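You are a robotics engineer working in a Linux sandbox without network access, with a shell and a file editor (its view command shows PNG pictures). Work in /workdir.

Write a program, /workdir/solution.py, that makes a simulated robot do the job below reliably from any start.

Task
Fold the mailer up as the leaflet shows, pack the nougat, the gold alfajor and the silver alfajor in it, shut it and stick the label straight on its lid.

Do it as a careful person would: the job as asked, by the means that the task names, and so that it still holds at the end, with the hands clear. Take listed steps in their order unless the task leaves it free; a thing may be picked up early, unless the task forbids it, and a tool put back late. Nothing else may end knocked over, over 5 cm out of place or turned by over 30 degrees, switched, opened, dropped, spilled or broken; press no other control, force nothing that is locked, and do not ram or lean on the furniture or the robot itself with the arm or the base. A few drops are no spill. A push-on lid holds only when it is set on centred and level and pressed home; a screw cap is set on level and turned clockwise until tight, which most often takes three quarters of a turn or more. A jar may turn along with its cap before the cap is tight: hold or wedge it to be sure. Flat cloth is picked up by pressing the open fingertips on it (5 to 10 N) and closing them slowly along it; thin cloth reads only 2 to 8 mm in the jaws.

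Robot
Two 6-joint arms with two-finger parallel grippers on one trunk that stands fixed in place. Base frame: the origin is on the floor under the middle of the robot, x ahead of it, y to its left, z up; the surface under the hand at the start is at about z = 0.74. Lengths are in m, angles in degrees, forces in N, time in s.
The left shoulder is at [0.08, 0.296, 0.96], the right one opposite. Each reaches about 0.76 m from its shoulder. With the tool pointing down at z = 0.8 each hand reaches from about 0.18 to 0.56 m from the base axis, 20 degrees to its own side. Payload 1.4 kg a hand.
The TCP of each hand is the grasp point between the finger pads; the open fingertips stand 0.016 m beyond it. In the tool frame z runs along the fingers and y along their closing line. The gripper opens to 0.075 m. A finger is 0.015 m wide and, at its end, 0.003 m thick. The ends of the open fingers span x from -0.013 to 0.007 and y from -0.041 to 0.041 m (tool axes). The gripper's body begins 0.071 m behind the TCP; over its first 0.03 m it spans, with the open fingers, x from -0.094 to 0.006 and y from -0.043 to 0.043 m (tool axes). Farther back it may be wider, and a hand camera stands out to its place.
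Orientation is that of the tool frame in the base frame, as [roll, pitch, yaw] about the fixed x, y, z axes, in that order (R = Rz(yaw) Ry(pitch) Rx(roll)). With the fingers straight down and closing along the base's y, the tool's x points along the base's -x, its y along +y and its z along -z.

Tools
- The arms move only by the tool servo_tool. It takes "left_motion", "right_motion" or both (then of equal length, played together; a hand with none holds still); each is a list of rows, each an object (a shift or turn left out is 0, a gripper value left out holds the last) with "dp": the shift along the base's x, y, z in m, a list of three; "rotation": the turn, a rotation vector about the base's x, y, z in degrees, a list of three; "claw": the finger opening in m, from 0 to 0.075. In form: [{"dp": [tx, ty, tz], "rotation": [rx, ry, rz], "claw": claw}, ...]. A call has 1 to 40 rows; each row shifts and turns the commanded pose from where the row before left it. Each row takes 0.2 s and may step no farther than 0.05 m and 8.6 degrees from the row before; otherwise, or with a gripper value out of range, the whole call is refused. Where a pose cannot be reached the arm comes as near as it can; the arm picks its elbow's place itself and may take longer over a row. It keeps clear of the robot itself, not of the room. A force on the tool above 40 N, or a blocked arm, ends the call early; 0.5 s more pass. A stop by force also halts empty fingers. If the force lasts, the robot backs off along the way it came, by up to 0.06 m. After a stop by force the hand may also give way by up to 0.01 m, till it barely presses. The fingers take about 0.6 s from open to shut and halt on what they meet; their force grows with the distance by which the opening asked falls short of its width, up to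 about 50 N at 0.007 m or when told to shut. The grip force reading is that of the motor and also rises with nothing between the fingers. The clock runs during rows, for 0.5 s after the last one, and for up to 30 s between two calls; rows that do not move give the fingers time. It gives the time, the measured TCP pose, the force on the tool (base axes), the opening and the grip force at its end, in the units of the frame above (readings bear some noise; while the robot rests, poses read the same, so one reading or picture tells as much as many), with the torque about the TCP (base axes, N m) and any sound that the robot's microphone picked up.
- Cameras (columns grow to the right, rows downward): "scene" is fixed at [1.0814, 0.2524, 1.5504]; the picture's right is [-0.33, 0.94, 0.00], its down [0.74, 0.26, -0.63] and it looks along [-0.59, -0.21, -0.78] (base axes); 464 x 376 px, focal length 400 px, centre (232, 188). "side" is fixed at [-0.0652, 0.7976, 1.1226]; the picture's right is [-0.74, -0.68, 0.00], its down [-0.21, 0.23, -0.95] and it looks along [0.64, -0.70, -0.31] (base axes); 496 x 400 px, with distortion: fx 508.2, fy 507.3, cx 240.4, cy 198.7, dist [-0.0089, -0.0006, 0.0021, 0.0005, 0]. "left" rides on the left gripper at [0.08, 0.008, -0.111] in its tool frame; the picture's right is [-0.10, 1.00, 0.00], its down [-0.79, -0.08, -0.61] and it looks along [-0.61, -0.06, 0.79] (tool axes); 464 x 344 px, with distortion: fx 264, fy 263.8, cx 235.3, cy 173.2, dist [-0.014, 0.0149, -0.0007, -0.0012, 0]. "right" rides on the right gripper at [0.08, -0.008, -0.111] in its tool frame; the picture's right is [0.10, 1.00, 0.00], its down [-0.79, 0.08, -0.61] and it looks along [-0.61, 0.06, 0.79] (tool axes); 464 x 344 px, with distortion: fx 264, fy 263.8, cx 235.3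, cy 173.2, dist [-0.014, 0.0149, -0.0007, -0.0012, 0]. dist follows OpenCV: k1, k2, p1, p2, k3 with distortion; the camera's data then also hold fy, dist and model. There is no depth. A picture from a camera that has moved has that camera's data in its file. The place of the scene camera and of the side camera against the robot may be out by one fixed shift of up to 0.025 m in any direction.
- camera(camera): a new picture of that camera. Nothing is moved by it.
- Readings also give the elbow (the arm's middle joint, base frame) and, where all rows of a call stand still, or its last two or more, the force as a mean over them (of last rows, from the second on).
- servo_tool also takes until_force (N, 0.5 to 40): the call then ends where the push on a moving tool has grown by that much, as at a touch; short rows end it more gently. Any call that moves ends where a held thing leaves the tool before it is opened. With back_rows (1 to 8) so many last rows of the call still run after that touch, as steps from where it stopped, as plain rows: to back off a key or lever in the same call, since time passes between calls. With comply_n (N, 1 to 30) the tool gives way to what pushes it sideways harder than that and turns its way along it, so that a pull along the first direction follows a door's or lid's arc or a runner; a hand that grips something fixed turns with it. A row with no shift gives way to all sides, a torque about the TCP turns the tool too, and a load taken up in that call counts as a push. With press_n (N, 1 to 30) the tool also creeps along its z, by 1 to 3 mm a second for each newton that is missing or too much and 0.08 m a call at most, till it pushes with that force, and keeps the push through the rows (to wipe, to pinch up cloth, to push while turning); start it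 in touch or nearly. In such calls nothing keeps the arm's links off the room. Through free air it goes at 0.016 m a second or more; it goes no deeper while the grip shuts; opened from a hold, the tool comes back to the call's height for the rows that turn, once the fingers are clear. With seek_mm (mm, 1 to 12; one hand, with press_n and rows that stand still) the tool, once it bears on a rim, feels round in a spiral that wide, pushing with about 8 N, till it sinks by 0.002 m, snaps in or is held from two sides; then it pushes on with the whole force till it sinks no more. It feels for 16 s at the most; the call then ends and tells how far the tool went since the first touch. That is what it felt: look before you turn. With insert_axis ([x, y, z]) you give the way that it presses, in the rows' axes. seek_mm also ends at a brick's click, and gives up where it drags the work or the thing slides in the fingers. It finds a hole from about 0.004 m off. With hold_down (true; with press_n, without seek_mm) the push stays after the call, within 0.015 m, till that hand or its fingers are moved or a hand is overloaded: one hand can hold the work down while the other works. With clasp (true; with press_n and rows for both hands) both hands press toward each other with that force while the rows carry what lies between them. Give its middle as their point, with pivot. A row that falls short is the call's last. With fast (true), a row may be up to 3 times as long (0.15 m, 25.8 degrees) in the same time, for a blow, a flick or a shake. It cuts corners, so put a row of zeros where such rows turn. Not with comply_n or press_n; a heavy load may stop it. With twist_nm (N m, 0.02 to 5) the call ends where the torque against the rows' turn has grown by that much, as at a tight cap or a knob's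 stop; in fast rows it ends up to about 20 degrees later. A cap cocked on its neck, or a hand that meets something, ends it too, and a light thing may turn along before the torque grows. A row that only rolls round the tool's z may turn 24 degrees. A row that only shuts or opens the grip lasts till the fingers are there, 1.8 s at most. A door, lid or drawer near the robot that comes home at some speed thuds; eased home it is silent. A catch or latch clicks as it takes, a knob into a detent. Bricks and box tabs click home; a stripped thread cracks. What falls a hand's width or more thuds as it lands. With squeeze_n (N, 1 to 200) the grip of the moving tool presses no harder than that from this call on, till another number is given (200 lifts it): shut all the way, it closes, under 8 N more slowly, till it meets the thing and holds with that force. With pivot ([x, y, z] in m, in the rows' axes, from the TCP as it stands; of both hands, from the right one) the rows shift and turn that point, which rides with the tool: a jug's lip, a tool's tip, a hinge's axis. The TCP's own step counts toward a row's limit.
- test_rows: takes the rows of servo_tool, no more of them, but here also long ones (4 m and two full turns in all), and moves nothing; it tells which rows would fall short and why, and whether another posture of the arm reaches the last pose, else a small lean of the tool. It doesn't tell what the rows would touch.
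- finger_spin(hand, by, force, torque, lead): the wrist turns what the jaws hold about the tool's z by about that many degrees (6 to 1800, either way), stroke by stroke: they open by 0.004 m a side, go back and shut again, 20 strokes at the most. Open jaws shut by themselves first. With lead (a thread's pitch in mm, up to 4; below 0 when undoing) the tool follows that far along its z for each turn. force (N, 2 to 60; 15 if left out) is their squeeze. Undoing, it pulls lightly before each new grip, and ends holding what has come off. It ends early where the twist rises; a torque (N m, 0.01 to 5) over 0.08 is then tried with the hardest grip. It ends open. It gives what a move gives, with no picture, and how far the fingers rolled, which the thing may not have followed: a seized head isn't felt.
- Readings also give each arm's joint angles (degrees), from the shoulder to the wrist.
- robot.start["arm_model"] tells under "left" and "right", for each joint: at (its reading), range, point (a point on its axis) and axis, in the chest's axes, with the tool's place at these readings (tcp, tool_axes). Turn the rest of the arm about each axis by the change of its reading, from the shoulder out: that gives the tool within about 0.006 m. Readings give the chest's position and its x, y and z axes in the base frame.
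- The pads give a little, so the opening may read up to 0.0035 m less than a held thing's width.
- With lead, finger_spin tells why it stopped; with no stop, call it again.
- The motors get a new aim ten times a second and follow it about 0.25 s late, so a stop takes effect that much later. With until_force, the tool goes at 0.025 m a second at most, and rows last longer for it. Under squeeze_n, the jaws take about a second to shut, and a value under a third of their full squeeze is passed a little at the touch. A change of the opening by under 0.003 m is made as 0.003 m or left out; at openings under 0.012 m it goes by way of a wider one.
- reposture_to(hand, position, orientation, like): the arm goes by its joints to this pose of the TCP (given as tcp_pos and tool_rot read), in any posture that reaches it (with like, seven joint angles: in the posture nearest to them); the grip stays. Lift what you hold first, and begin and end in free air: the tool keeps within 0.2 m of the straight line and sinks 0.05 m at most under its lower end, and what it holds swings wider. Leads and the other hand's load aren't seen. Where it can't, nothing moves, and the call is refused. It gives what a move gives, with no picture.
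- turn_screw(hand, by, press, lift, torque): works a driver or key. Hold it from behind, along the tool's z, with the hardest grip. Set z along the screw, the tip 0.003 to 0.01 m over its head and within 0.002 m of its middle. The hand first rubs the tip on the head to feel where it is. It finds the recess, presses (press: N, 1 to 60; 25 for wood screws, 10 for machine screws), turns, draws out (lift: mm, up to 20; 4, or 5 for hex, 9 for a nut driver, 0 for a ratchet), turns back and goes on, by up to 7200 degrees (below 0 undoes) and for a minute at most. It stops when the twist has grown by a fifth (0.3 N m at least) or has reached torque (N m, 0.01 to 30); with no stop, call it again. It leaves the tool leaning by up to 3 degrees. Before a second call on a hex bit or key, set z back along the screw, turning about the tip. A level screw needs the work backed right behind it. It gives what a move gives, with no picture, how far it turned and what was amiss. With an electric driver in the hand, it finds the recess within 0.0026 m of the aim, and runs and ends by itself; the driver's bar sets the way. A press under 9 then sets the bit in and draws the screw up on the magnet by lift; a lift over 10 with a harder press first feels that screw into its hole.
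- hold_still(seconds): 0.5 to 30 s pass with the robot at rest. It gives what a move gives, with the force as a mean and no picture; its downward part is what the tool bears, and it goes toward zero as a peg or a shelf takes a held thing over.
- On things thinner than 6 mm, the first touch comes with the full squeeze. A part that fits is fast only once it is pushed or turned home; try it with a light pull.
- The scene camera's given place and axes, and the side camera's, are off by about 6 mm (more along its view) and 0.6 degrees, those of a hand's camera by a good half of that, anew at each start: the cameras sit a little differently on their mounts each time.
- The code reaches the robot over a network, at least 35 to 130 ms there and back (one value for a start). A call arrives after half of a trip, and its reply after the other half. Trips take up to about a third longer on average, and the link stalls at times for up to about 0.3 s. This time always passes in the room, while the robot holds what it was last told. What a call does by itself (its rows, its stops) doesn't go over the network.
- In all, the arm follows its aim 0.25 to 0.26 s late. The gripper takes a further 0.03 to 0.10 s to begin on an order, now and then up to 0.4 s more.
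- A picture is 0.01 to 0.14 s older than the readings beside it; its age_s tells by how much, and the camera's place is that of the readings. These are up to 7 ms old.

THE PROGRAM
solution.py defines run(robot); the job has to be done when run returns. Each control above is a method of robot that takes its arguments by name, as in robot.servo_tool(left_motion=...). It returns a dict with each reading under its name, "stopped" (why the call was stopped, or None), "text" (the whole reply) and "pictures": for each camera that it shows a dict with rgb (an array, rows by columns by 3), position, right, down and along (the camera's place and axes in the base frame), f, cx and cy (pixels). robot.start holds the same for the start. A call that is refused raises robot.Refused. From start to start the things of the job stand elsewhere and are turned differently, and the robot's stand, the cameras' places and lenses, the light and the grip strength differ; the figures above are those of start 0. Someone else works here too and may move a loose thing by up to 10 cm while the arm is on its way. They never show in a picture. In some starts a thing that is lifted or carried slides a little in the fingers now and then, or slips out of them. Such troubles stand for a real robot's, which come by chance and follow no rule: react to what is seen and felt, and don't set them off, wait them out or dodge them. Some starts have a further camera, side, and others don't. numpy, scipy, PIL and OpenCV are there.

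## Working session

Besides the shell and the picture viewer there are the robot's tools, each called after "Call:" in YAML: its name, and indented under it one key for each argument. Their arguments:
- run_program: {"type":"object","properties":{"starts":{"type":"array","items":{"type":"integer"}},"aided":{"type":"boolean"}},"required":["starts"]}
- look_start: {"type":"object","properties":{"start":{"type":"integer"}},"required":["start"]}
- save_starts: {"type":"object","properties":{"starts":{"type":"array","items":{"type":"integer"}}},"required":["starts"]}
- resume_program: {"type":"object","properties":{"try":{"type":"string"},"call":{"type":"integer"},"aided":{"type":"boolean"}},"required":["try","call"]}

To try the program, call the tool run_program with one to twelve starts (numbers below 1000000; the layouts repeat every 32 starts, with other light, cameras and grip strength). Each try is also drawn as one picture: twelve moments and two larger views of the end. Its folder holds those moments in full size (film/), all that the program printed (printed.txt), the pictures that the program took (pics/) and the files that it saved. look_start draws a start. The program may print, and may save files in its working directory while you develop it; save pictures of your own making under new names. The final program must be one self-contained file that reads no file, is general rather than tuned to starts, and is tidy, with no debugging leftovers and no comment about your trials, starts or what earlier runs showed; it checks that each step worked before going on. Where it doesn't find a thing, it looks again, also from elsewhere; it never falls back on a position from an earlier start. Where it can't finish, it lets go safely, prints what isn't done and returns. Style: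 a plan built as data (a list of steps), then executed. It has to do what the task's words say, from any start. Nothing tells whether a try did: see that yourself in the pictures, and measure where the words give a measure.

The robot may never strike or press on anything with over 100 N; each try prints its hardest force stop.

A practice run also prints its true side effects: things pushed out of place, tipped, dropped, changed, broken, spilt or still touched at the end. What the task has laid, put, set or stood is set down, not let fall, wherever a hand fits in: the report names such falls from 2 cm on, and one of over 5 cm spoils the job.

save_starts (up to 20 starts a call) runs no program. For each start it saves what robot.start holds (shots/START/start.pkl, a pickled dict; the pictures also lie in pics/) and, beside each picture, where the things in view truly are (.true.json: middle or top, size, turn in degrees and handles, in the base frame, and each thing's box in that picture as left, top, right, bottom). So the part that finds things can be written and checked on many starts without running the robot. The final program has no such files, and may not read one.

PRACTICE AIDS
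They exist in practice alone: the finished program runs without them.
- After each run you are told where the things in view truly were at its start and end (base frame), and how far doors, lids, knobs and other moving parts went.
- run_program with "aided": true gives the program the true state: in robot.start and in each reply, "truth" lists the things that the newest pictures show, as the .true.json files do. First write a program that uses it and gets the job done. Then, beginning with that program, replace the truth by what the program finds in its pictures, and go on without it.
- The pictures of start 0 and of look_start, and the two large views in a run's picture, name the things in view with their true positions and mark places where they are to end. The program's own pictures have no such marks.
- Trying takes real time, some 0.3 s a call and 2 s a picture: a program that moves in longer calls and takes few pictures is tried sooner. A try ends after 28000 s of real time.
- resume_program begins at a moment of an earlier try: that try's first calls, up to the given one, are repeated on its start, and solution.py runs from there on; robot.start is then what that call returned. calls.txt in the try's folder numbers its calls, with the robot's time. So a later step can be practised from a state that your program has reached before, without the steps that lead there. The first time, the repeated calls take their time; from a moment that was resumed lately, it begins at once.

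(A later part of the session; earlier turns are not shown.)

View /workdir/v/a.png

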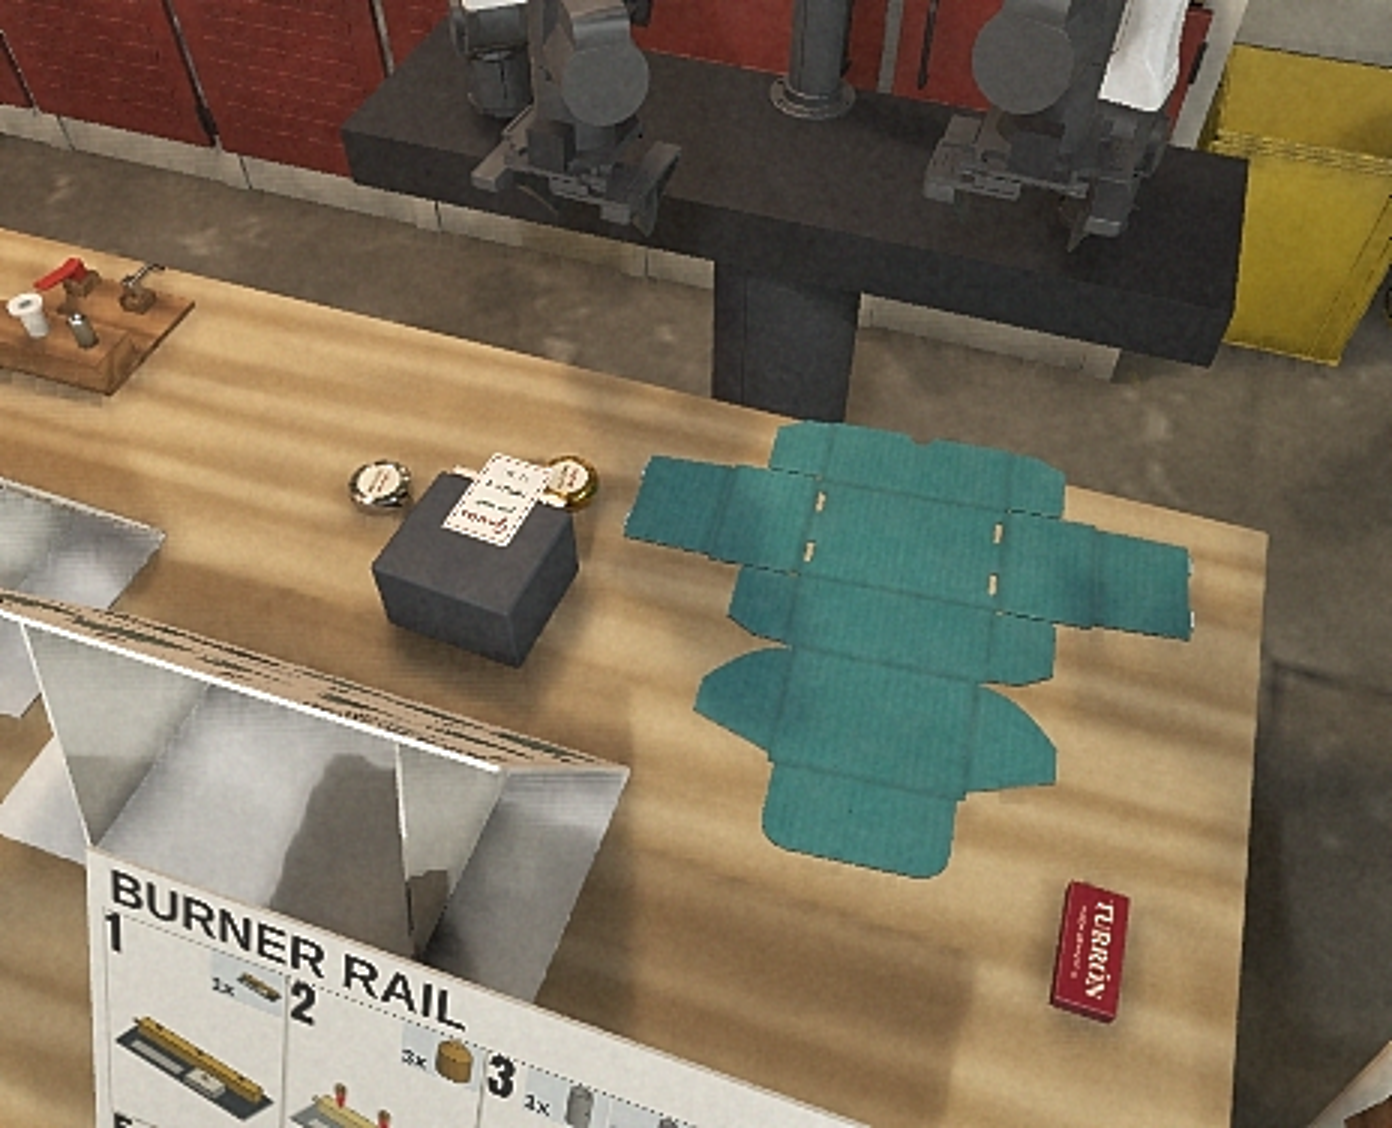

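View /workdir/v/b.png

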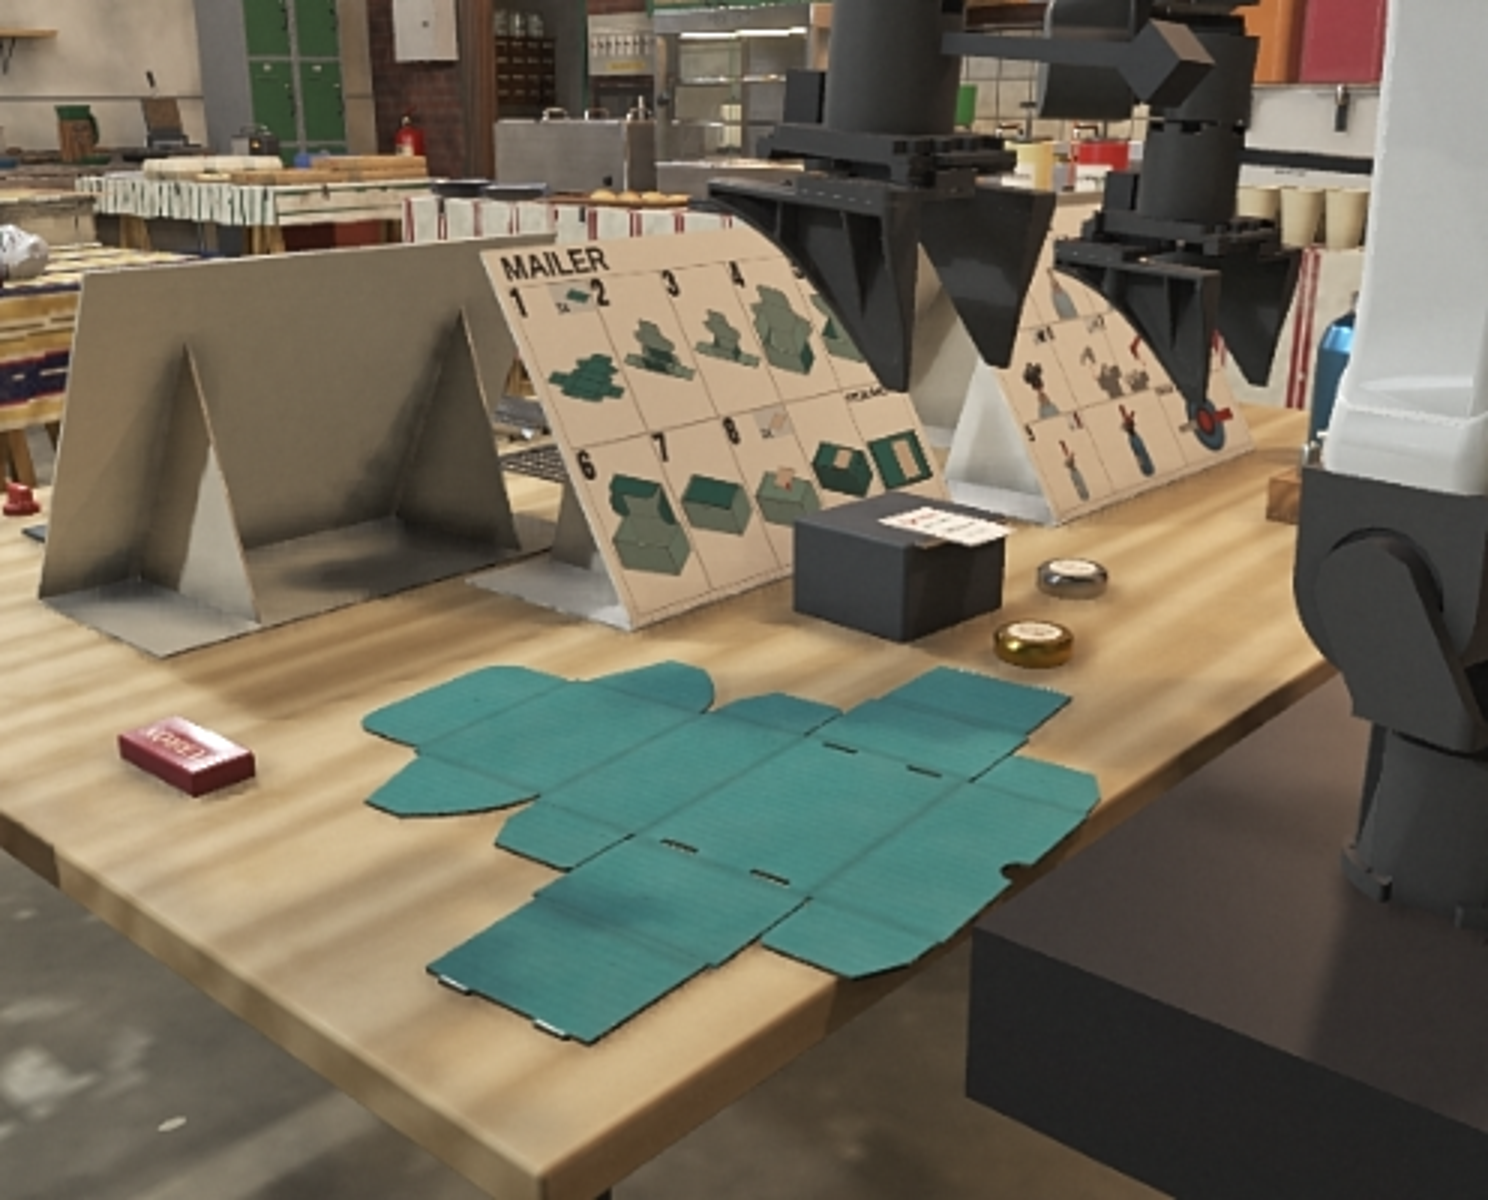

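View /workdir/v/c.png

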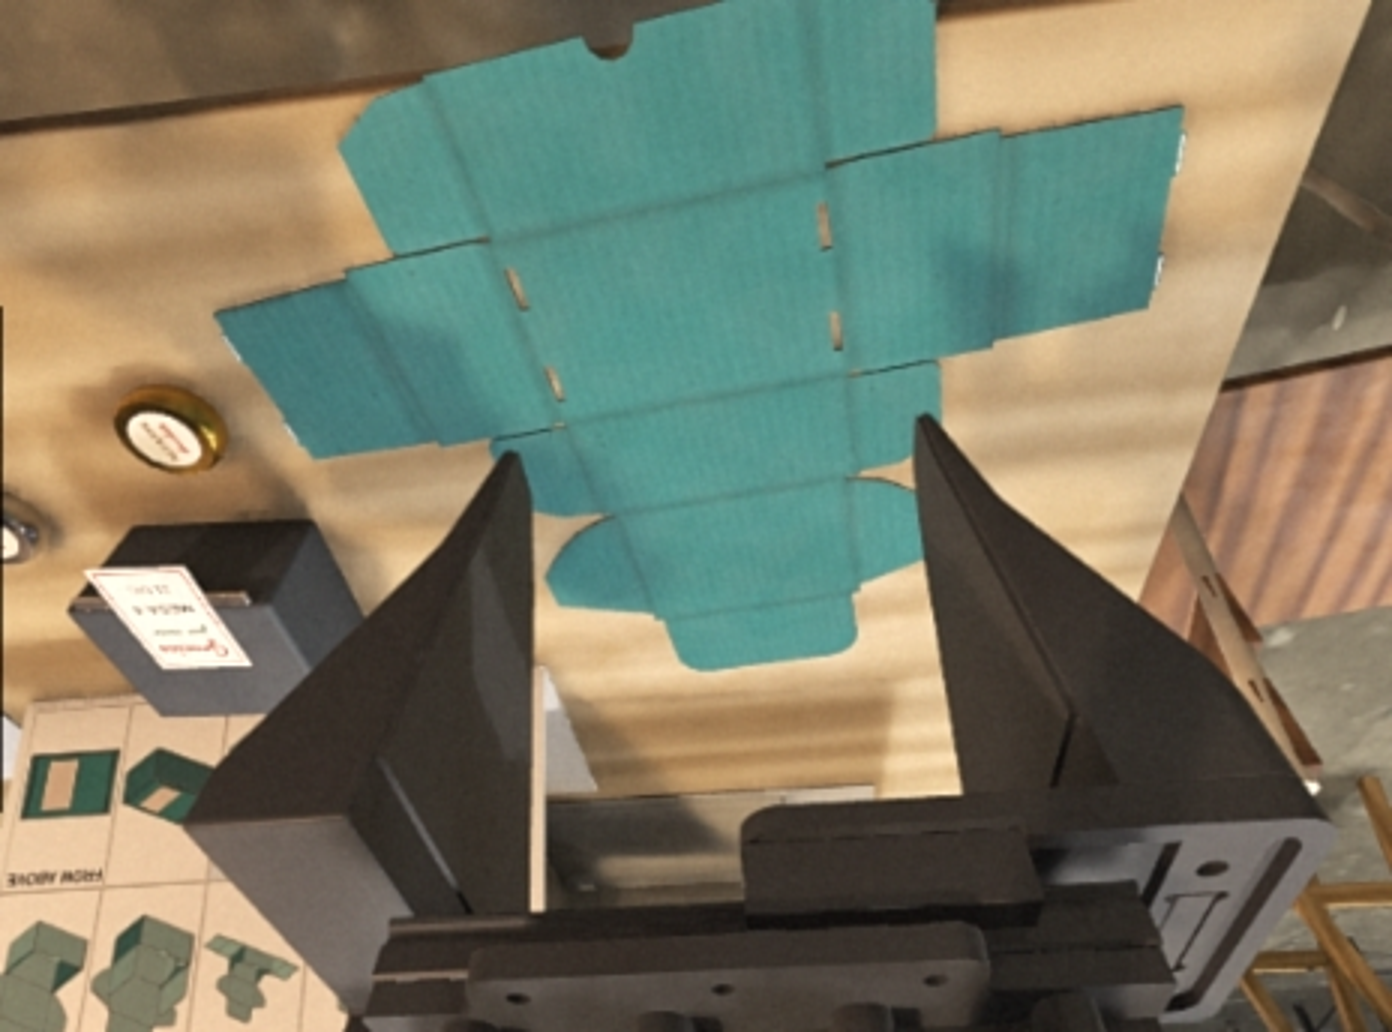

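```bash
cd /workdir; cat > lay.py <<'E'
import json,glob,pickle,os
for s in range(32):
    T={}
    for f in glob.glob(f'shots/{s}/pics/*.true.json'):
        for t in json.load(open(f))['things']: T.setdefault(t['name'],t)
    d=pickle.load(open(f'shots/{s}/start.pkl','rb'))
    print(s, list(d['pictures'].keys()), d['left_tcp_pos'], d['right_tcp_pos'], d['chest position'])
    for n,t in T.items():
        if 'size' in t: print('    ',n,t.get('centre',t.get('top')),t['size'],t['yaw'])
E
python3 lay.py; python3 - <<'E'
from PIL import Image
for k in range(2):
    W=Image.new('RGB',(464*4,376*4))
    for i in range(16):
        W.paste(Image.open(f'/workdir/shots/{i+16*k}/pics/000_scene.png').resize((464,376)),(464*(i%4),376*(i//4)))
    W.save(f'/workdir/v/m{k}.png')
E
```

```text
0 ['scene', 'right', 'left', 'side'] [0.3074, 0.2457, 1.0078] [0.3232, -0.0838, 0.9543] [-0.0, 0.0001, 0.96]
     mailer [0.406, 0.216, 0.741] [0.166, 0.108, 0.003] -84.0
     nougat [0.714, 0.411, 0.748] [0.085, 0.04, 0.016] 0.0
     mailer inside [0.41, 0.217, 0.743] [0.122, 0.081] -84.0
     gold alfajor [0.444, -0.077, 0.749] [0.055, 0.055, 0.018] -172.0
     silver alfajor [0.501, -0.228, 0.749] [0.055, 0.055, 0.018] -175.0
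     label [0.529, -0.093, 0.815] [0.055, 0.085, 0.0] -94.0
     label feeder [0.569, -0.095, 0.777] [0.12, 0.118, 0.075] -94.0
1 ['scene', 'right', 'left', 'side'] [0.3161, 0.0979, 0.9549] [0.3095, -0.5419, 0.9565] [-0.0, 0.0001, 0.9599]
     mailer [0.401, 0.024, 0.741] [0.166, 0.108, 0.003] -76.0
     nougat [0.609, 0.31, 0.748] [0.085, 0.04, 0.016] -94.0
     mailer inside [0.405, 0.025, 0.743] [0.122, 0.081] -76.0
     gold alfajor [0.584, -0.112, 0.749] [0.055, 0.055, 0.018] 159.0
     silver alfajor [0.4, -0.254, 0.749] [0.055, 0.055, 0.018] -115.0
     label [0.516, -0.279, 0.815] [0.055, 0.085, 0.0] -92.0
     steel spout [0.341, -0.675, 0.764] [0.014, 0.052, 0.03] -90.0
     white filler sleeve [0.45, -0.71, 0.779] [0.03, 0.03, 0.063] -90.0
     red trigger [0.375, -0.745, 0.769] [0.016, 0.054, 0.039] -90.0
2 ['scene', 'right', 'left', 'side'] [0.3573, 0.1746, 0.9538] [0.3144, -0.1113, 0.9545] [0.0001, 0.0, 0.96]
     mailer [0.444, 0.123, 0.741] [0.166, 0.108, 0.003] -97.0
     nougat [0.713, 0.381, 0.748] [0.085, 0.04, 0.016] 111.0
     mailer inside [0.448, 0.123, 0.743] [0.122, 0.081] -97.0
     gold alfajor [0.454, -0.314, 0.749] [0.055, 0.055, 0.018] -180.0
     silver alfajor [0.643, -0.093, 0.749] [0.055, 0.055, 0.018] -123.0
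     label [0.478, -0.16, 0.815] [0.055, 0.085, 0.0] -104.0
     label feeder [0.517, -0.17, 0.777] [0.12, 0.118, 0.075] -104.0
3 ['scene', 'right', 'left', 'side'] [0.28, 0.4274, 0.9714] [0.3227, -0.2283, 0.9534] [-0.0001, 0.0002, 0.96]
     mailer [0.443, 0.083, 0.741] [0.166, 0.108, 0.003] -103.0
     nougat [0.612, 0.225, 0.748] [0.085, 0.04, 0.016] 1.0
     mailer inside [0.447, 0.083, 0.743] [0.122, 0.081] -103.0
     gold alfajor [0.45, -0.239, 0.749] [0.055, 0.055, 0.018] -171.0
     silver alfajor [0.558, -0.463, 0.749] [0.055, 0.055, 0.018] 23.0
     label [0.574, -0.336, 0.815] [0.055, 0.085, 0.0] -83.0
     label feeder [0.614, -0.331, 0.777] [0.12, 0.118, 0.075] -83.0
4 ['scene', 'right', 'left', 'side'] [0.3146, 0.1222, 0.9538] [0.2698, -0.4583, 0.9864] [0.0002, 0.0001, 0.9603]
     mailer [0.343, 0.185, 0.741] [0.166, 0.108, 0.003] -92.0
     nougat [0.531, 0.364, 0.748] [0.085, 0.04, 0.016] -24.0
     mailer inside [0.347, 0.184, 0.743] [0.122, 0.081] -92.0
     gold alfajor [0.436, -0.367, 0.749] [0.055, 0.055, 0.018] -85.0
     silver alfajor [0.393, -0.259, 0.749] [0.055, 0.055, 0.018] -39.0
     label [0.492, -0.224, 0.815] [0.055, 0.085, 0.0] -79.0
     steel spout [0.291, -0.625, 0.764] [0.014, 0.052, 0.03] -90.0
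5 ['scene', 'right', 'left', 'side'] [0.3493, 0.1827, 0.954] [0.3149, -0.1035, 0.9544] [0.0001, -0.0001, 0.96]
     mailer [0.375, 0.137, 0.741] [0.166, 0.108, 0.003] -84.0
     nougat [0.694, 0.323, 0.748] [0.085, 0.04, 0.016] 86.0
     mailer inside [0.379, 0.137, 0.743] [0.122, 0.081] -84.0
     gold alfajor [0.313, -0.131, 0.749] [0.055, 0.055, 0.018] 95.0
     silver alfajor [0.425, -0.28, 0.749] [0.055, 0.055, 0.018] -57.0
     label [0.455, -0.136, 0.815] [0.055, 0.085, 0.0] -109.0
6 ['scene', 'right', 'left', 'side'] [0.313, 0.1306, 0.9534] [0.3102, -0.1228, 0.9542] [0.0001, -0.0003, 0.9599]
     mailer [0.369, 0.189, 0.741] [0.166, 0.108, 0.003] -77.0
     nougat [0.741, 0.278, 0.748] [0.085, 0.04, 0.016] 73.0
     mailer inside [0.373, 0.19, 0.743] [0.122, 0.081] -77.0
     gold alfajor [0.33, -0.078, 0.749] [0.055, 0.055, 0.018] 54.0
     silver alfajor [0.432, -0.351, 0.749] [0.055, 0.055, 0.018] -15.0
     label [0.428, -0.19, 0.815] [0.055, 0.085, 0.0] -73.0
     label feeder [0.467, -0.178, 0.777] [0.12, 0.118, 0.075] -73.0
7 ['scene', 'right', 'left', 'side'] [0.3233, 0.5273, 0.956] [0.3198, -0.1006, 0.9536] [0.0, 0.0, 0.96]
     mailer [0.474, 0.124, 0.741] [0.166, 0.108, 0.003] -84.0
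     nougat [0.685, 0.362, 0.748] [0.085, 0.04, 0.016] 165.0
     mailer inside [0.478, 0.124, 0.743] [0.122, 0.081] -84.0
     gold alfajor [0.366, -0.169, 0.749] [0.055, 0.055, 0.018] -73.0
     silver alfajor [0.363, -0.276, 0.749] [0.055, 0.055, 0.018] 40.0
     label [0.508, -0.239, 0.815] [0.055, 0.085, 0.0] -76.0
     label feeder [0.547, -0.229, 0.777] [0.12, 0.118, 0.075] -76.0
8 ['scene', 'right', 'left', 'side'] [0.3329, 0.5152, 0.9526] [0.3569, -0.1656, 0.9546] [0.0002, -0.0001, 0.96]
     mailer [0.458, 0.077, 0.741] [0.166, 0.108, 0.003] -70.0
     nougat [0.787, 0.314, 0.748] [0.085, 0.04, 0.016] -1.0
     mailer inside [0.462, 0.079, 0.743] [0.122, 0.081] -70.0
     gold alfajor [0.354, -0.145, 0.749] [0.055, 0.055, 0.018] -60.0
     silver alfajor [0.351, -0.232, 0.749] [0.055, 0.055, 0.018] 104.0
     label [0.519, -0.279, 0.815] [0.055, 0.085, 0.0] -121.0
     label feeder [0.553, -0.3, 0.777] [0.12, 0.118, 0.075] -121.0
9 ['scene', 'right', 'left', 'side'] [0.3394, 0.2079, 0.9767] [0.31, -0.1225, 0.9543] [-0.0002, -0.0001, 0.9599]
     mailer [0.46, 0.159, 0.741] [0.166, 0.108, 0.003] -82.0
     nougat [0.718, 0.327, 0.748] [0.085, 0.04, 0.016] -154.0
     mailer inside [0.464, 0.16, 0.743] [0.122, 0.081] -82.0
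     gold alfajor [0.607, -0.04, 0.749] [0.055, 0.055, 0.018] -53.0
     silver alfajor [0.385, -0.311, 0.749] [0.055, 0.055, 0.018] 65.0
     label [0.545, -0.209, 0.815] [0.055, 0.085, 0.0] -80.0
10 ['scene', 'right', 'left', 'side'] [0.2903, 0.4152, 0.9966] [0.315, -0.2396, 0.9979] [0.0, 0.0001, 0.9598]
     mailer [0.446, 0.039, 0.741] [0.166, 0.108, 0.003] -108.0
     nougat [0.683, 0.224, 0.748] [0.085, 0.04, 0.016] 120.0
     mailer inside [0.45, 0.038, 0.743] [0.122, 0.081] -108.0
     gold alfajor [0.524, -0.237, 0.749] [0.055, 0.055, 0.018] -158.0
     silver alfajor [0.323, -0.429, 0.749] [0.055, 0.055, 0.018] -131.0
     label [0.415, -0.386, 0.815] [0.055, 0.085, 0.0] -76.0
     label feeder [0.454, -0.377, 0.777] [0.12, 0.118, 0.075] -76.0
11 ['scene', 'right', 'left', 'side'] [0.2746, 0.0302, 0.9939] [0.3257, -0.2221, 0.9786] [0.0001, -0.0001, 0.96]
     mailer [0.356, -0.028, 0.741] [0.166, 0.108, 0.003] -77.0
     nougat [0.56, 0.235, 0.748] [0.085, 0.04, 0.016] 66.0
     mailer inside [0.36, -0.027, 0.743] [0.122, 0.081] -77.0
     gold alfajor [0.24, -0.184, 0.749] [0.055, 0.055, 0.018] -53.0
     silver alfajor [0.288, -0.279, 0.749] [0.055, 0.055, 0.018] 40.0
     label [0.423, -0.317, 0.815] [0.055, 0.085, 0.0] -81.0
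     label feeder [0.463, -0.311, 0.777] [0.12, 0.118, 0.075] -81.0
12 ['scene', 'right', 'left', 'side'] [0.3417, 0.2045, 0.9538] [0.3264, -0.0766, 0.9542] [-0.0001, -0.0001, 0.96]
     mailer [0.449, 0.216, 0.741] [0.166, 0.108, 0.003] -83.0
     nougat [0.664, 0.409, 0.748] [0.085, 0.04, 0.016] -147.0
     mailer inside [0.453, 0.217, 0.743] [0.122, 0.081] -83.0
     gold alfajor [0.392, -0.115, 0.749] [0.055, 0.055, 0.018] 49.0
     silver alfajor [0.335, -0.265, 0.749] [0.055, 0.055, 0.018] -153.0
     label [0.475, -0.126, 0.815] [0.055, 0.085, 0.0] -78.0
     label feeder [0.515, -0.118, 0.777] [0.12, 0.118, 0.075] -78.0
13 ['scene', 'right', 'left', 'side'] [0.3467, 0.1923, 0.9535] [0.2685, -0.4468, 1.0038] [-0.0001, -0.0002, 0.9601]
     mailer [0.411, 0.157, 0.741] [0.166, 0.108, 0.003] -82.0
     nougat [0.734, 0.351, 0.748] [0.085, 0.04, 0.016] -145.0
     mailer inside [0.414, 0.157, 0.743] [0.122, 0.081] -82.0
     gold alfajor [0.411, -0.157, 0.749] [0.055, 0.055, 0.018] 151.0
     silver alfajor [0.381, -0.282, 0.749] [0.055, 0.055, 0.018] -17.0
     label [0.508, -0.173, 0.815] [0.055, 0.085, 0.0] -72.0
     steel spout [0.341, -0.575, 0.764] [0.014, 0.052, 0.03] -90.0
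14 ['scene', 'right', 'left', 'side'] [0.3065, 0.1278, 0.9538] [0.3464, -0.1882, 0.9538] [0.0, -0.0001, 0.96]
     mailer [0.456, 0.097, 0.741] [0.166, 0.108, 0.003] -85.0
     nougat [0.643, 0.29, 0.748] [0.085, 0.04, 0.016] -30.0
     mailer inside [0.46, 0.097, 0.743] [0.122, 0.081] -85.0
     gold alfajor [0.465, -0.243, 0.749] [0.055, 0.055, 0.018] -52.0
     silver alfajor [0.514, -0.333, 0.749] [0.055, 0.055, 0.018] 104.0
     label [0.549, -0.16, 0.815] [0.055, 0.085, 0.0] -93.0
     label feeder [0.59, -0.163, 0.777] [0.12, 0.118, 0.075] -93.0
15 ['scene', 'right', 'left', 'side'] [0.3285, 0.079, 0.9541] [0.3253, -0.2249, 1.0134] [0.0001, 0.0002, 0.9601]
     mailer [0.405, 0.019, 0.741] [0.166, 0.108, 0.003] -84.0
     nougat [0.775, 0.18, 0.748] [0.085, 0.04, 0.016] -40.0
     mailer inside [0.409, 0.019, 0.743] [0.122, 0.081] -84.0
     gold alfajor [0.608, -0.183, 0.749] [0.055, 0.055, 0.018] 140.0
     silver alfajor [0.307, -0.215, 0.749] [0.055, 0.055, 0.018] -130.0
     label [0.499, -0.353, 0.815] [0.055, 0.085, 0.0] -71.0
16 ['scene', 'right', 'left', 'side'] [0.3009, 0.3922, 0.9923] [0.207, -0.5199, 0.9842] [-0.0001, 0.0, 0.96]
     mailer [0.42, -0.027, 0.741] [0.166, 0.108, 0.003] -73.0
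     nougat [0.719, 0.182, 0.748] [0.085, 0.04, 0.016] 73.0
     mailer inside [0.424, -0.026, 0.743] [0.122, 0.081] -73.0
     gold alfajor [0.473, -0.493, 0.749] [0.055, 0.055, 0.018] 174.0
     silver alfajor [0.399, -0.361, 0.749] [0.055, 0.055, 0.018] -24.0
     label [0.495, -0.312, 0.815] [0.055, 0.085, 0.0] -113.0
     steel spout [0.341, -0.775, 0.764] [0.014, 0.052, 0.03] -90.0
     soda charger [0.45, -0.755, 0.78] [0.018, 0.018, 0.065] -90.0
     red trigger [0.375, -0.845, 0.769] [0.016, 0.054, 0.039] -90.0
     white filler sleeve [0.45, -0.81, 0.779] [0.03, 0.03, 0.063] -90.0
     label feeder [0.532, -0.328, 0.777] [0.12, 0.118, 0.075] -113.0
17 ['scene', 'right', 'left', 'side'] [0.3215, 0.0826, 0.9562] [0.2773, -0.5719, 0.9553] [-0.0, -0.0, 0.9601]
     mailer [0.387, 0.09, 0.741] [0.166, 0.108, 0.003] -106.0
     nougat [0.548, 0.267, 0.748] [0.085, 0.04, 0.016] -135.0
     mailer inside [0.39, 0.089, 0.743] [0.122, 0.081] -106.0
     gold alfajor [0.31, -0.314, 0.749] [0.055, 0.055, 0.018] 173.0
     silver alfajor [0.337, -0.473, 0.749] [0.055, 0.055, 0.018] -91.0
     label [0.468, -0.305, 0.815] [0.055, 0.085, 0.0] -110.0
     steel spout [0.291, -0.725, 0.764] [0.014, 0.052, 0.03] -90.0
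     soda charger [0.4, -0.705, 0.78] [0.018, 0.018, 0.065] -90.0
18 ['scene', 'right', 'left', 'side'] [0.3443, 0.198, 0.954] [0.3144, -0.1094, 0.9853] [0.0, -0.0, 0.9601]
     mailer [0.421, 0.19, 0.741] [0.166, 0.108, 0.003] -93.0
     nougat [0.745, 0.296, 0.748] [0.085, 0.04, 0.016] -168.0
     mailer inside [0.425, 0.19, 0.743] [0.122, 0.081] -93.0
     gold alfajor [0.305, -0.105, 0.749] [0.055, 0.055, 0.018] 149.0
     silver alfajor [0.434, -0.137, 0.749] [0.055, 0.055, 0.018] 68.0
     label [0.53, -0.087, 0.815] [0.055, 0.085, 0.0] -100.0
19 ['scene', 'right', 'left', 'side'] [0.2608, 0.0784, 1.0143] [0.3387, -0.2048, 0.9532] [0.0, -0.0, 0.9601]
     mailer [0.289, 0.106, 0.741] [0.166, 0.108, 0.003] -79.0
     nougat [0.718, 0.239, 0.748] [0.085, 0.04, 0.016] 51.0
     mailer inside [0.293, 0.107, 0.743] [0.122, 0.081] -79.0
     gold alfajor [0.238, -0.167, 0.749] [0.055, 0.055, 0.018] 155.0
     silver alfajor [0.351, -0.365, 0.749] [0.055, 0.055, 0.018] 113.0
     label [0.414, -0.235, 0.815] [0.055, 0.085, 0.0] -89.0
     label feeder [0.455, -0.235, 0.777] [0.12, 0.118, 0.075] -89.0
20 ['scene', 'right', 'left', 'side'] [0.2725, 0.4498, 0.9501] [0.2533, -0.4763, 0.9514] [0.0001, 0.0, 0.96]
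     mailer [0.447, 0.111, 0.741] [0.166, 0.108, 0.003] -82.0
     nougat [0.761, 0.306, 0.748] [0.085, 0.04, 0.016] 86.0
     mailer inside [0.451, 0.112, 0.743] [0.122, 0.081] -82.0
     gold alfajor [0.499, -0.255, 0.749] [0.055, 0.055, 0.018] -48.0
     silver alfajor [0.558, -0.404, 0.749] [0.055, 0.055, 0.018] -18.0
     label [0.591, -0.221, 0.815] [0.055, 0.085, 0.0] -80.0
     steel spout [0.391, -0.675, 0.764] [0.014, 0.052, 0.03] -90.0
     red trigger [0.425, -0.745, 0.769] [0.016, 0.054, 0.039] -90.0
     drying block [0.455, -0.71, 0.76] [0.16, 0.14, 0.04] -90.0
     dip tube [0.5, -0.765, 0.839] [0.018, 0.018, 0.182] -90.0
21 ['scene', 'right', 'left', 'side'] [0.341, 0.2076, 0.9547] [0.3068, -0.1317, 0.954] [0.0002, 0.0001, 0.9601]
     mailer [0.389, 0.141, 0.741] [0.166, 0.108, 0.003] -81.0
     nougat [0.506, 0.378, 0.748] [0.085, 0.04, 0.016] -137.0
     mailer inside [0.393, 0.141, 0.743] [0.122, 0.081] -81.0
     gold alfajor [0.318, -0.111, 0.749] [0.055, 0.055, 0.018] 126.0
     silver alfajor [0.412, -0.214, 0.749] [0.055, 0.055, 0.018] 103.0
     label [0.495, -0.212, 0.815] [0.055, 0.085, 0.0] -98.0
22 ['scene', 'right', 'left', 'side'] [0.3522, 0.4852, 0.9529] [0.3243, -0.2271, 0.9537] [0.0001, 0.0002, 0.96]
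     mailer [0.374, 0.069, 0.741] [0.166, 0.108, 0.003] -98.0
     nougat [0.532, 0.27, 0.748] [0.085, 0.04, 0.016] -6.0
     mailer inside [0.378, 0.069, 0.743] [0.122, 0.081] -98.0
     gold alfajor [0.347, -0.328, 0.749] [0.055, 0.055, 0.018] -133.0
     silver alfajor [0.531, -0.203, 0.749] [0.055, 0.055, 0.018] -132.0
     label [0.453, -0.353, 0.815] [0.055, 0.085, 0.0] -89.0
     label feeder [0.493, -0.353, 0.777] [0.12, 0.118, 0.075] -89.0
23 ['scene', 'right', 'left', 'side'] [0.262, 0.0676, 1.0036] [0.33, -0.217, 0.9538] [-0.0001, -0.0004, 0.96]
     mailer [0.327, 0.048, 0.741] [0.166, 0.108, 0.003] -93.0
     nougat [0.598, 0.192, 0.748] [0.085, 0.04, 0.016] 104.0
     mailer inside [0.331, 0.048, 0.743] [0.122, 0.081] -93.0
     gold alfajor [0.266, -0.229, 0.749] [0.055, 0.055, 0.018] -15.0
     silver alfajor [0.409, -0.44, 0.749] [0.055, 0.055, 0.018] -127.0
     label [0.36, -0.267, 0.815] [0.055, 0.085, 0.0] -71.0
     label feeder [0.398, -0.254, 0.777] [0.12, 0.118, 0.075] -71.0
24 ['scene', 'right', 'left', 'side'] [0.3155, 0.1058, 0.9908] [0.25, -0.4792, 0.9858] [-0.0001, 0.0, 0.9602]
     mailer [0.422, 0.068, 0.741] [0.166, 0.108, 0.003] -68.0
     nougat [0.505, 0.338, 0.748] [0.085, 0.04, 0.016] -120.0
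     mailer inside [0.426, 0.069, 0.743] [0.122, 0.081] -68.0
     gold alfajor [0.363, -0.21, 0.749] [0.055, 0.055, 0.018] 10.0
     silver alfajor [0.452, -0.371, 0.749] [0.055, 0.055, 0.018] -89.0
     label [0.476, -0.239, 0.815] [0.055, 0.085, 0.0] -107.0
     steel spout [0.291, -0.675, 0.764] [0.014, 0.052, 0.03] -90.0
     soda charger [0.4, -0.655, 0.78] [0.018, 0.018, 0.065] -90.0
25 ['scene', 'right', 'left', 'side'] [0.2996, 0.1468, 0.9991] [0.3156, -0.107, 0.9545] [-0.0001, -0.0001, 0.9601]
     mailer [0.445, 0.123, 0.741] [0.166, 0.108, 0.003] -103.0
     nougat [0.623, 0.349, 0.748] [0.085, 0.04, 0.016] 5.0
     mailer inside [0.449, 0.122, 0.743] [0.122, 0.081] -103.0
     gold alfajor [0.339, -0.178, 0.749] [0.055, 0.055, 0.018] 89.0
     silver alfajor [0.463, -0.38, 0.749] [0.055, 0.055, 0.018] -162.0
     label [0.536, -0.152, 0.815] [0.055, 0.085, 0.0] -89.0
     label feeder [0.576, -0.151, 0.777] [0.12, 0.118, 0.075] -89.0
26 ['scene', 'right', 'left', 'side'] [0.2754, 0.0119, 0.9559] [0.33, -0.2152, 0.9535] [-0.0001, 0.0001, 0.9598]
     mailer [0.378, -0.025, 0.741] [0.166, 0.108, 0.003] -88.0
     nougat [0.663, 0.164, 0.748] [0.085, 0.04, 0.016] -3.0
     mailer inside [0.382, -0.025, 0.743] [0.122, 0.081] -88.0
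     gold alfajor [0.507, -0.224, 0.749] [0.055, 0.055, 0.018] 39.0
     silver alfajor [0.401, -0.293, 0.749] [0.055, 0.055, 0.018] -174.0
     label [0.413, -0.413, 0.815] [0.055, 0.085, 0.0] -82.0
     label feeder [0.453, -0.407, 0.777] [0.12, 0.118, 0.075] -82.0
27 ['scene', 'right', 'left', 'side'] [0.307, 0.1363, 0.9956] [0.3038, -0.1376, 1.0175] [0.0, -0.0, 0.9599]
     mailer [0.429, 0.095, 0.741] [0.166, 0.108, 0.003] -100.0
     nougat [0.636, 0.274, 0.748] [0.085, 0.04, 0.016] -107.0
     mailer inside [0.433, 0.094, 0.743] [0.122, 0.081] -100.0
     gold alfajor [0.37, -0.239, 0.749] [0.055, 0.055, 0.018] 115.0
     silver alfajor [0.588, -0.135, 0.749] [0.055, 0.055, 0.018] -43.0
     label [0.478, -0.348, 0.815] [0.055, 0.085, 0.0] -71.0
28 ['scene', 'right', 'left', 'side'] [0.2933, 0.1667, 1.0096] [0.2688, -0.0649, 0.9814] [-0.0, 0.0, 0.9599]
     mailer [0.431, 0.168, 0.741] [0.166, 0.108, 0.003] -85.0
     nougat [0.769, 0.27, 0.748] [0.085, 0.04, 0.016] -37.0
     mailer inside [0.435, 0.168, 0.743] [0.122, 0.081] -85.0
     gold alfajor [0.335, -0.093, 0.749] [0.055, 0.055, 0.018] -82.0
     silver alfajor [0.504, -0.117, 0.749] [0.055, 0.055, 0.018] 147.0
     label [0.414, -0.252, 0.815] [0.055, 0.085, 0.0] -100.0
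     label feeder [0.453, -0.258, 0.777] [0.12, 0.118, 0.075] -100.0
29 ['scene', 'right', 'left', 'side'] [0.2724, 0.0377, 0.956] [0.3114, -0.2459, 1.0024] [-0.0001, -0.0002, 0.96]
     mailer [0.374, 0.032, 0.741] [0.166, 0.108, 0.003] -76.0
     nougat [0.697, 0.188, 0.748] [0.085, 0.04, 0.016] -164.0
     mailer inside [0.378, 0.033, 0.743] [0.122, 0.081] -76.0
     gold alfajor [0.336, -0.422, 0.749] [0.055, 0.055, 0.018] -115.0
     silver alfajor [0.284, -0.185, 0.749] [0.055, 0.055, 0.018] 59.0
     label [0.435, -0.279, 0.815] [0.055, 0.085, 0.0] -66.0
     label feeder [0.473, -0.263, 0.777] [0.12, 0.118, 0.075] -66.0
30 ['scene', 'right', 'left', 'side'] [0.2732, 0.0355, 0.9561] [0.2104, -0.5147, 1.0128] [0.0001, -0.0, 0.96]
     mailer [0.463, -0.04, 0.741] [0.166, 0.108, 0.003] -62.0
     nougat [0.772, 0.15, 0.748] [0.085, 0.04, 0.016] 73.0
     mailer inside [0.467, -0.038, 0.743] [0.122, 0.081] -62.0
     gold alfajor [0.402, -0.321, 0.749] [0.055, 0.055, 0.018] -95.0
     silver alfajor [0.513, -0.478, 0.749] [0.055, 0.055, 0.018] 34.0
     label [0.563, -0.32, 0.815] [0.055, 0.085, 0.0] -107.0
31 ['scene', 'right', 'left', 'side'] [0.3534, 0.4834, 0.9548] [0.2372, -0.4871, 1.006] [-0.0002, -0.0001, 0.96]
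     mailer [0.434, 0.032, 0.741] [0.166, 0.108, 0.003] -57.0
     nougat [0.73, 0.266, 0.748] [0.085, 0.04, 0.016] 61.0
     mailer inside [0.437, 0.034, 0.743] [0.122, 0.081] -57.0
     gold alfajor [0.428, -0.188, 0.749] [0.055, 0.055, 0.018] 112.0
     silver alfajor [0.538, -0.401, 0.749] [0.055, 0.055, 0.018] -139.0
     label [0.533, -0.27, 0.815] [0.055, 0.085, 0.0] -90.0
     steel spout [0.341, -0.675, 0.764] [0.014, 0.052, 0.03] -90.0
     soda charger [0.45, -0.655, 0.78] [0.018, 0.018, 0.065] -90.0
     red trigger [0.375, -0.745, 0.769] [0.016, 0.054, 0.039] -90.0
     dip tube [0.45, -0.765, 0.839] [0.018, 0.018, 0.182] -90.0
     white filler sleeve [0.45, -0.71, 0.779] [0.03, 0.03, 0.063] -90.0
     drying block [0.405, -0.71, 0.76] [0.16, 0.14, 0.04] -90.0
```

View /workdir/v/m0.png

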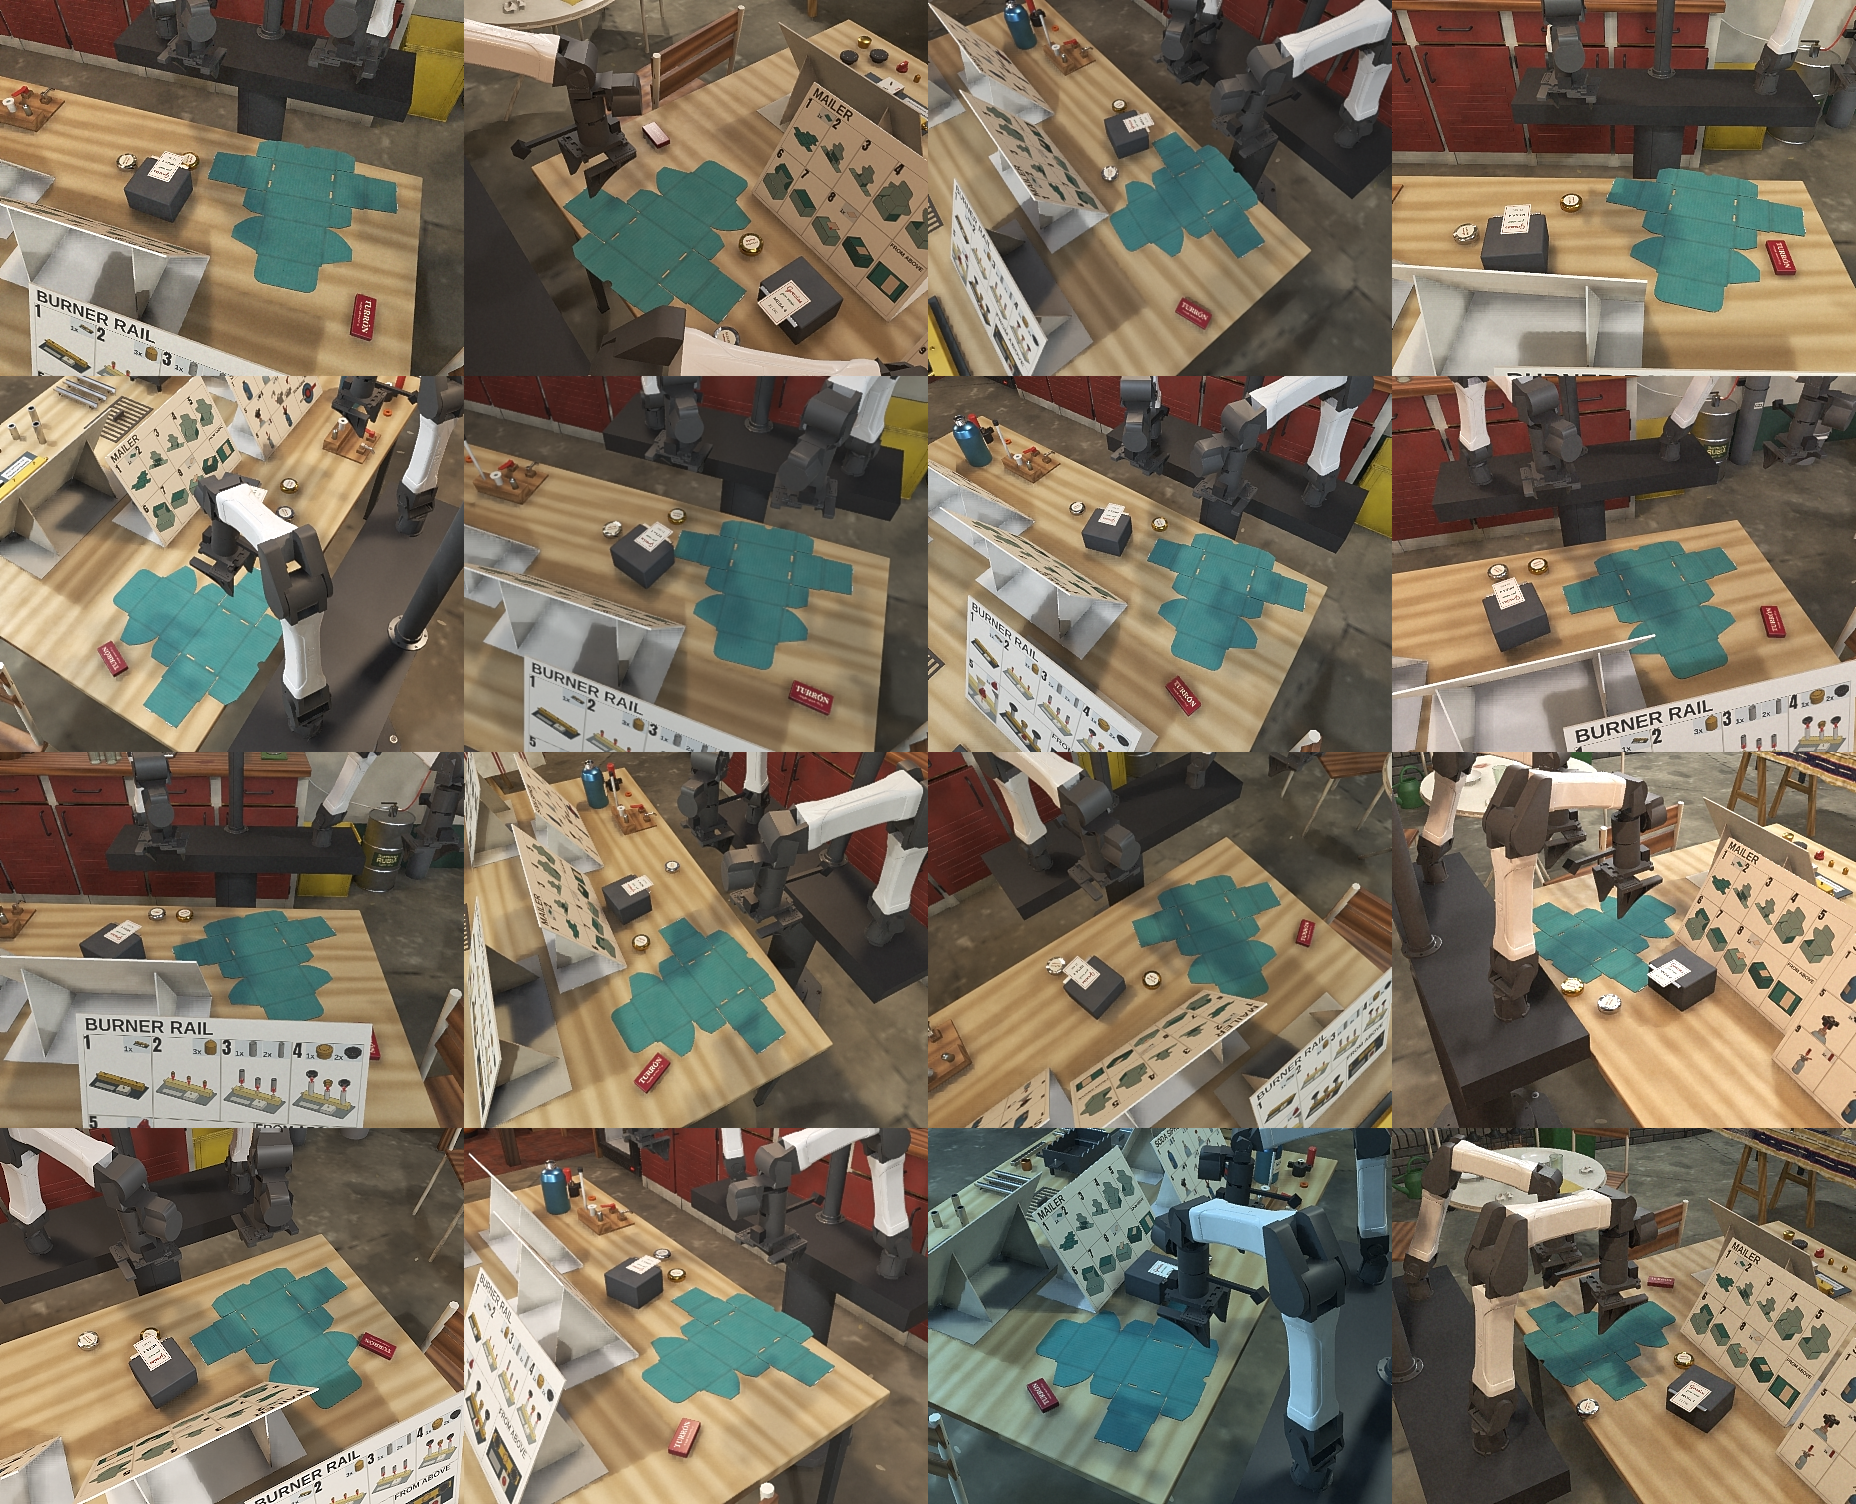

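```bash
cd /workdir; cat > solution.py <<'E'
import numpy as np, os, json, time
from scipy.spatial.transform import Rotation as Ro
def Rof(r,h): return Ro.from_euler('xyz',r[h+'_tool_rot'],degrees=True)
def go(robot,r,h,p,R,claw=None):
    p0=np.array(r[h+'_tcp_pos']); R0=Rof(r,h)
    d=np.array(p)-p0; rv=np.degrees((R*R0.inv()).as_rotvec())
    n=int(max(np.linalg.norm(d)/0.03,np.linalg.norm(rv)/6))+1
    rows=[{'dp':list(d/n),'rotation':list(rv/n)} for i in range(n)]
    if claw is not None: rows[0]['claw']=claw
    r=robot.servo_tool(**{h+'_motion':rows})
    print(r['text'], list(r.keys()), list(r.get('pictures',{}).keys()))
    return r
def run(robot):
    print(os.getcwd(), os.listdir('.'), [m for m in dir(robot) if not m.startswith('_')])
    r=robot.start
    down=Ro.from_euler('xyz',[180,0,180],degrees=True)
    r=go(robot,r,'right',[0.58,-0.14,0.93],Ro.from_euler('y',-25,degrees=True)*down)
    c=robot.camera(camera='right')
    r=go(robot,r,'right',[0.62,-0.06,0.90],Ro.from_euler('y',-25,degrees=True)*down)
    c=robot.camera(camera='right')
    r=go(robot,r,'left',[0.42,0.22,0.98],Ro.from_euler('y',15,degrees=True)*down)
    c=robot.camera(camera='left')
    for t in c['truth']: print(t)
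E
```

```text
(no output)
```

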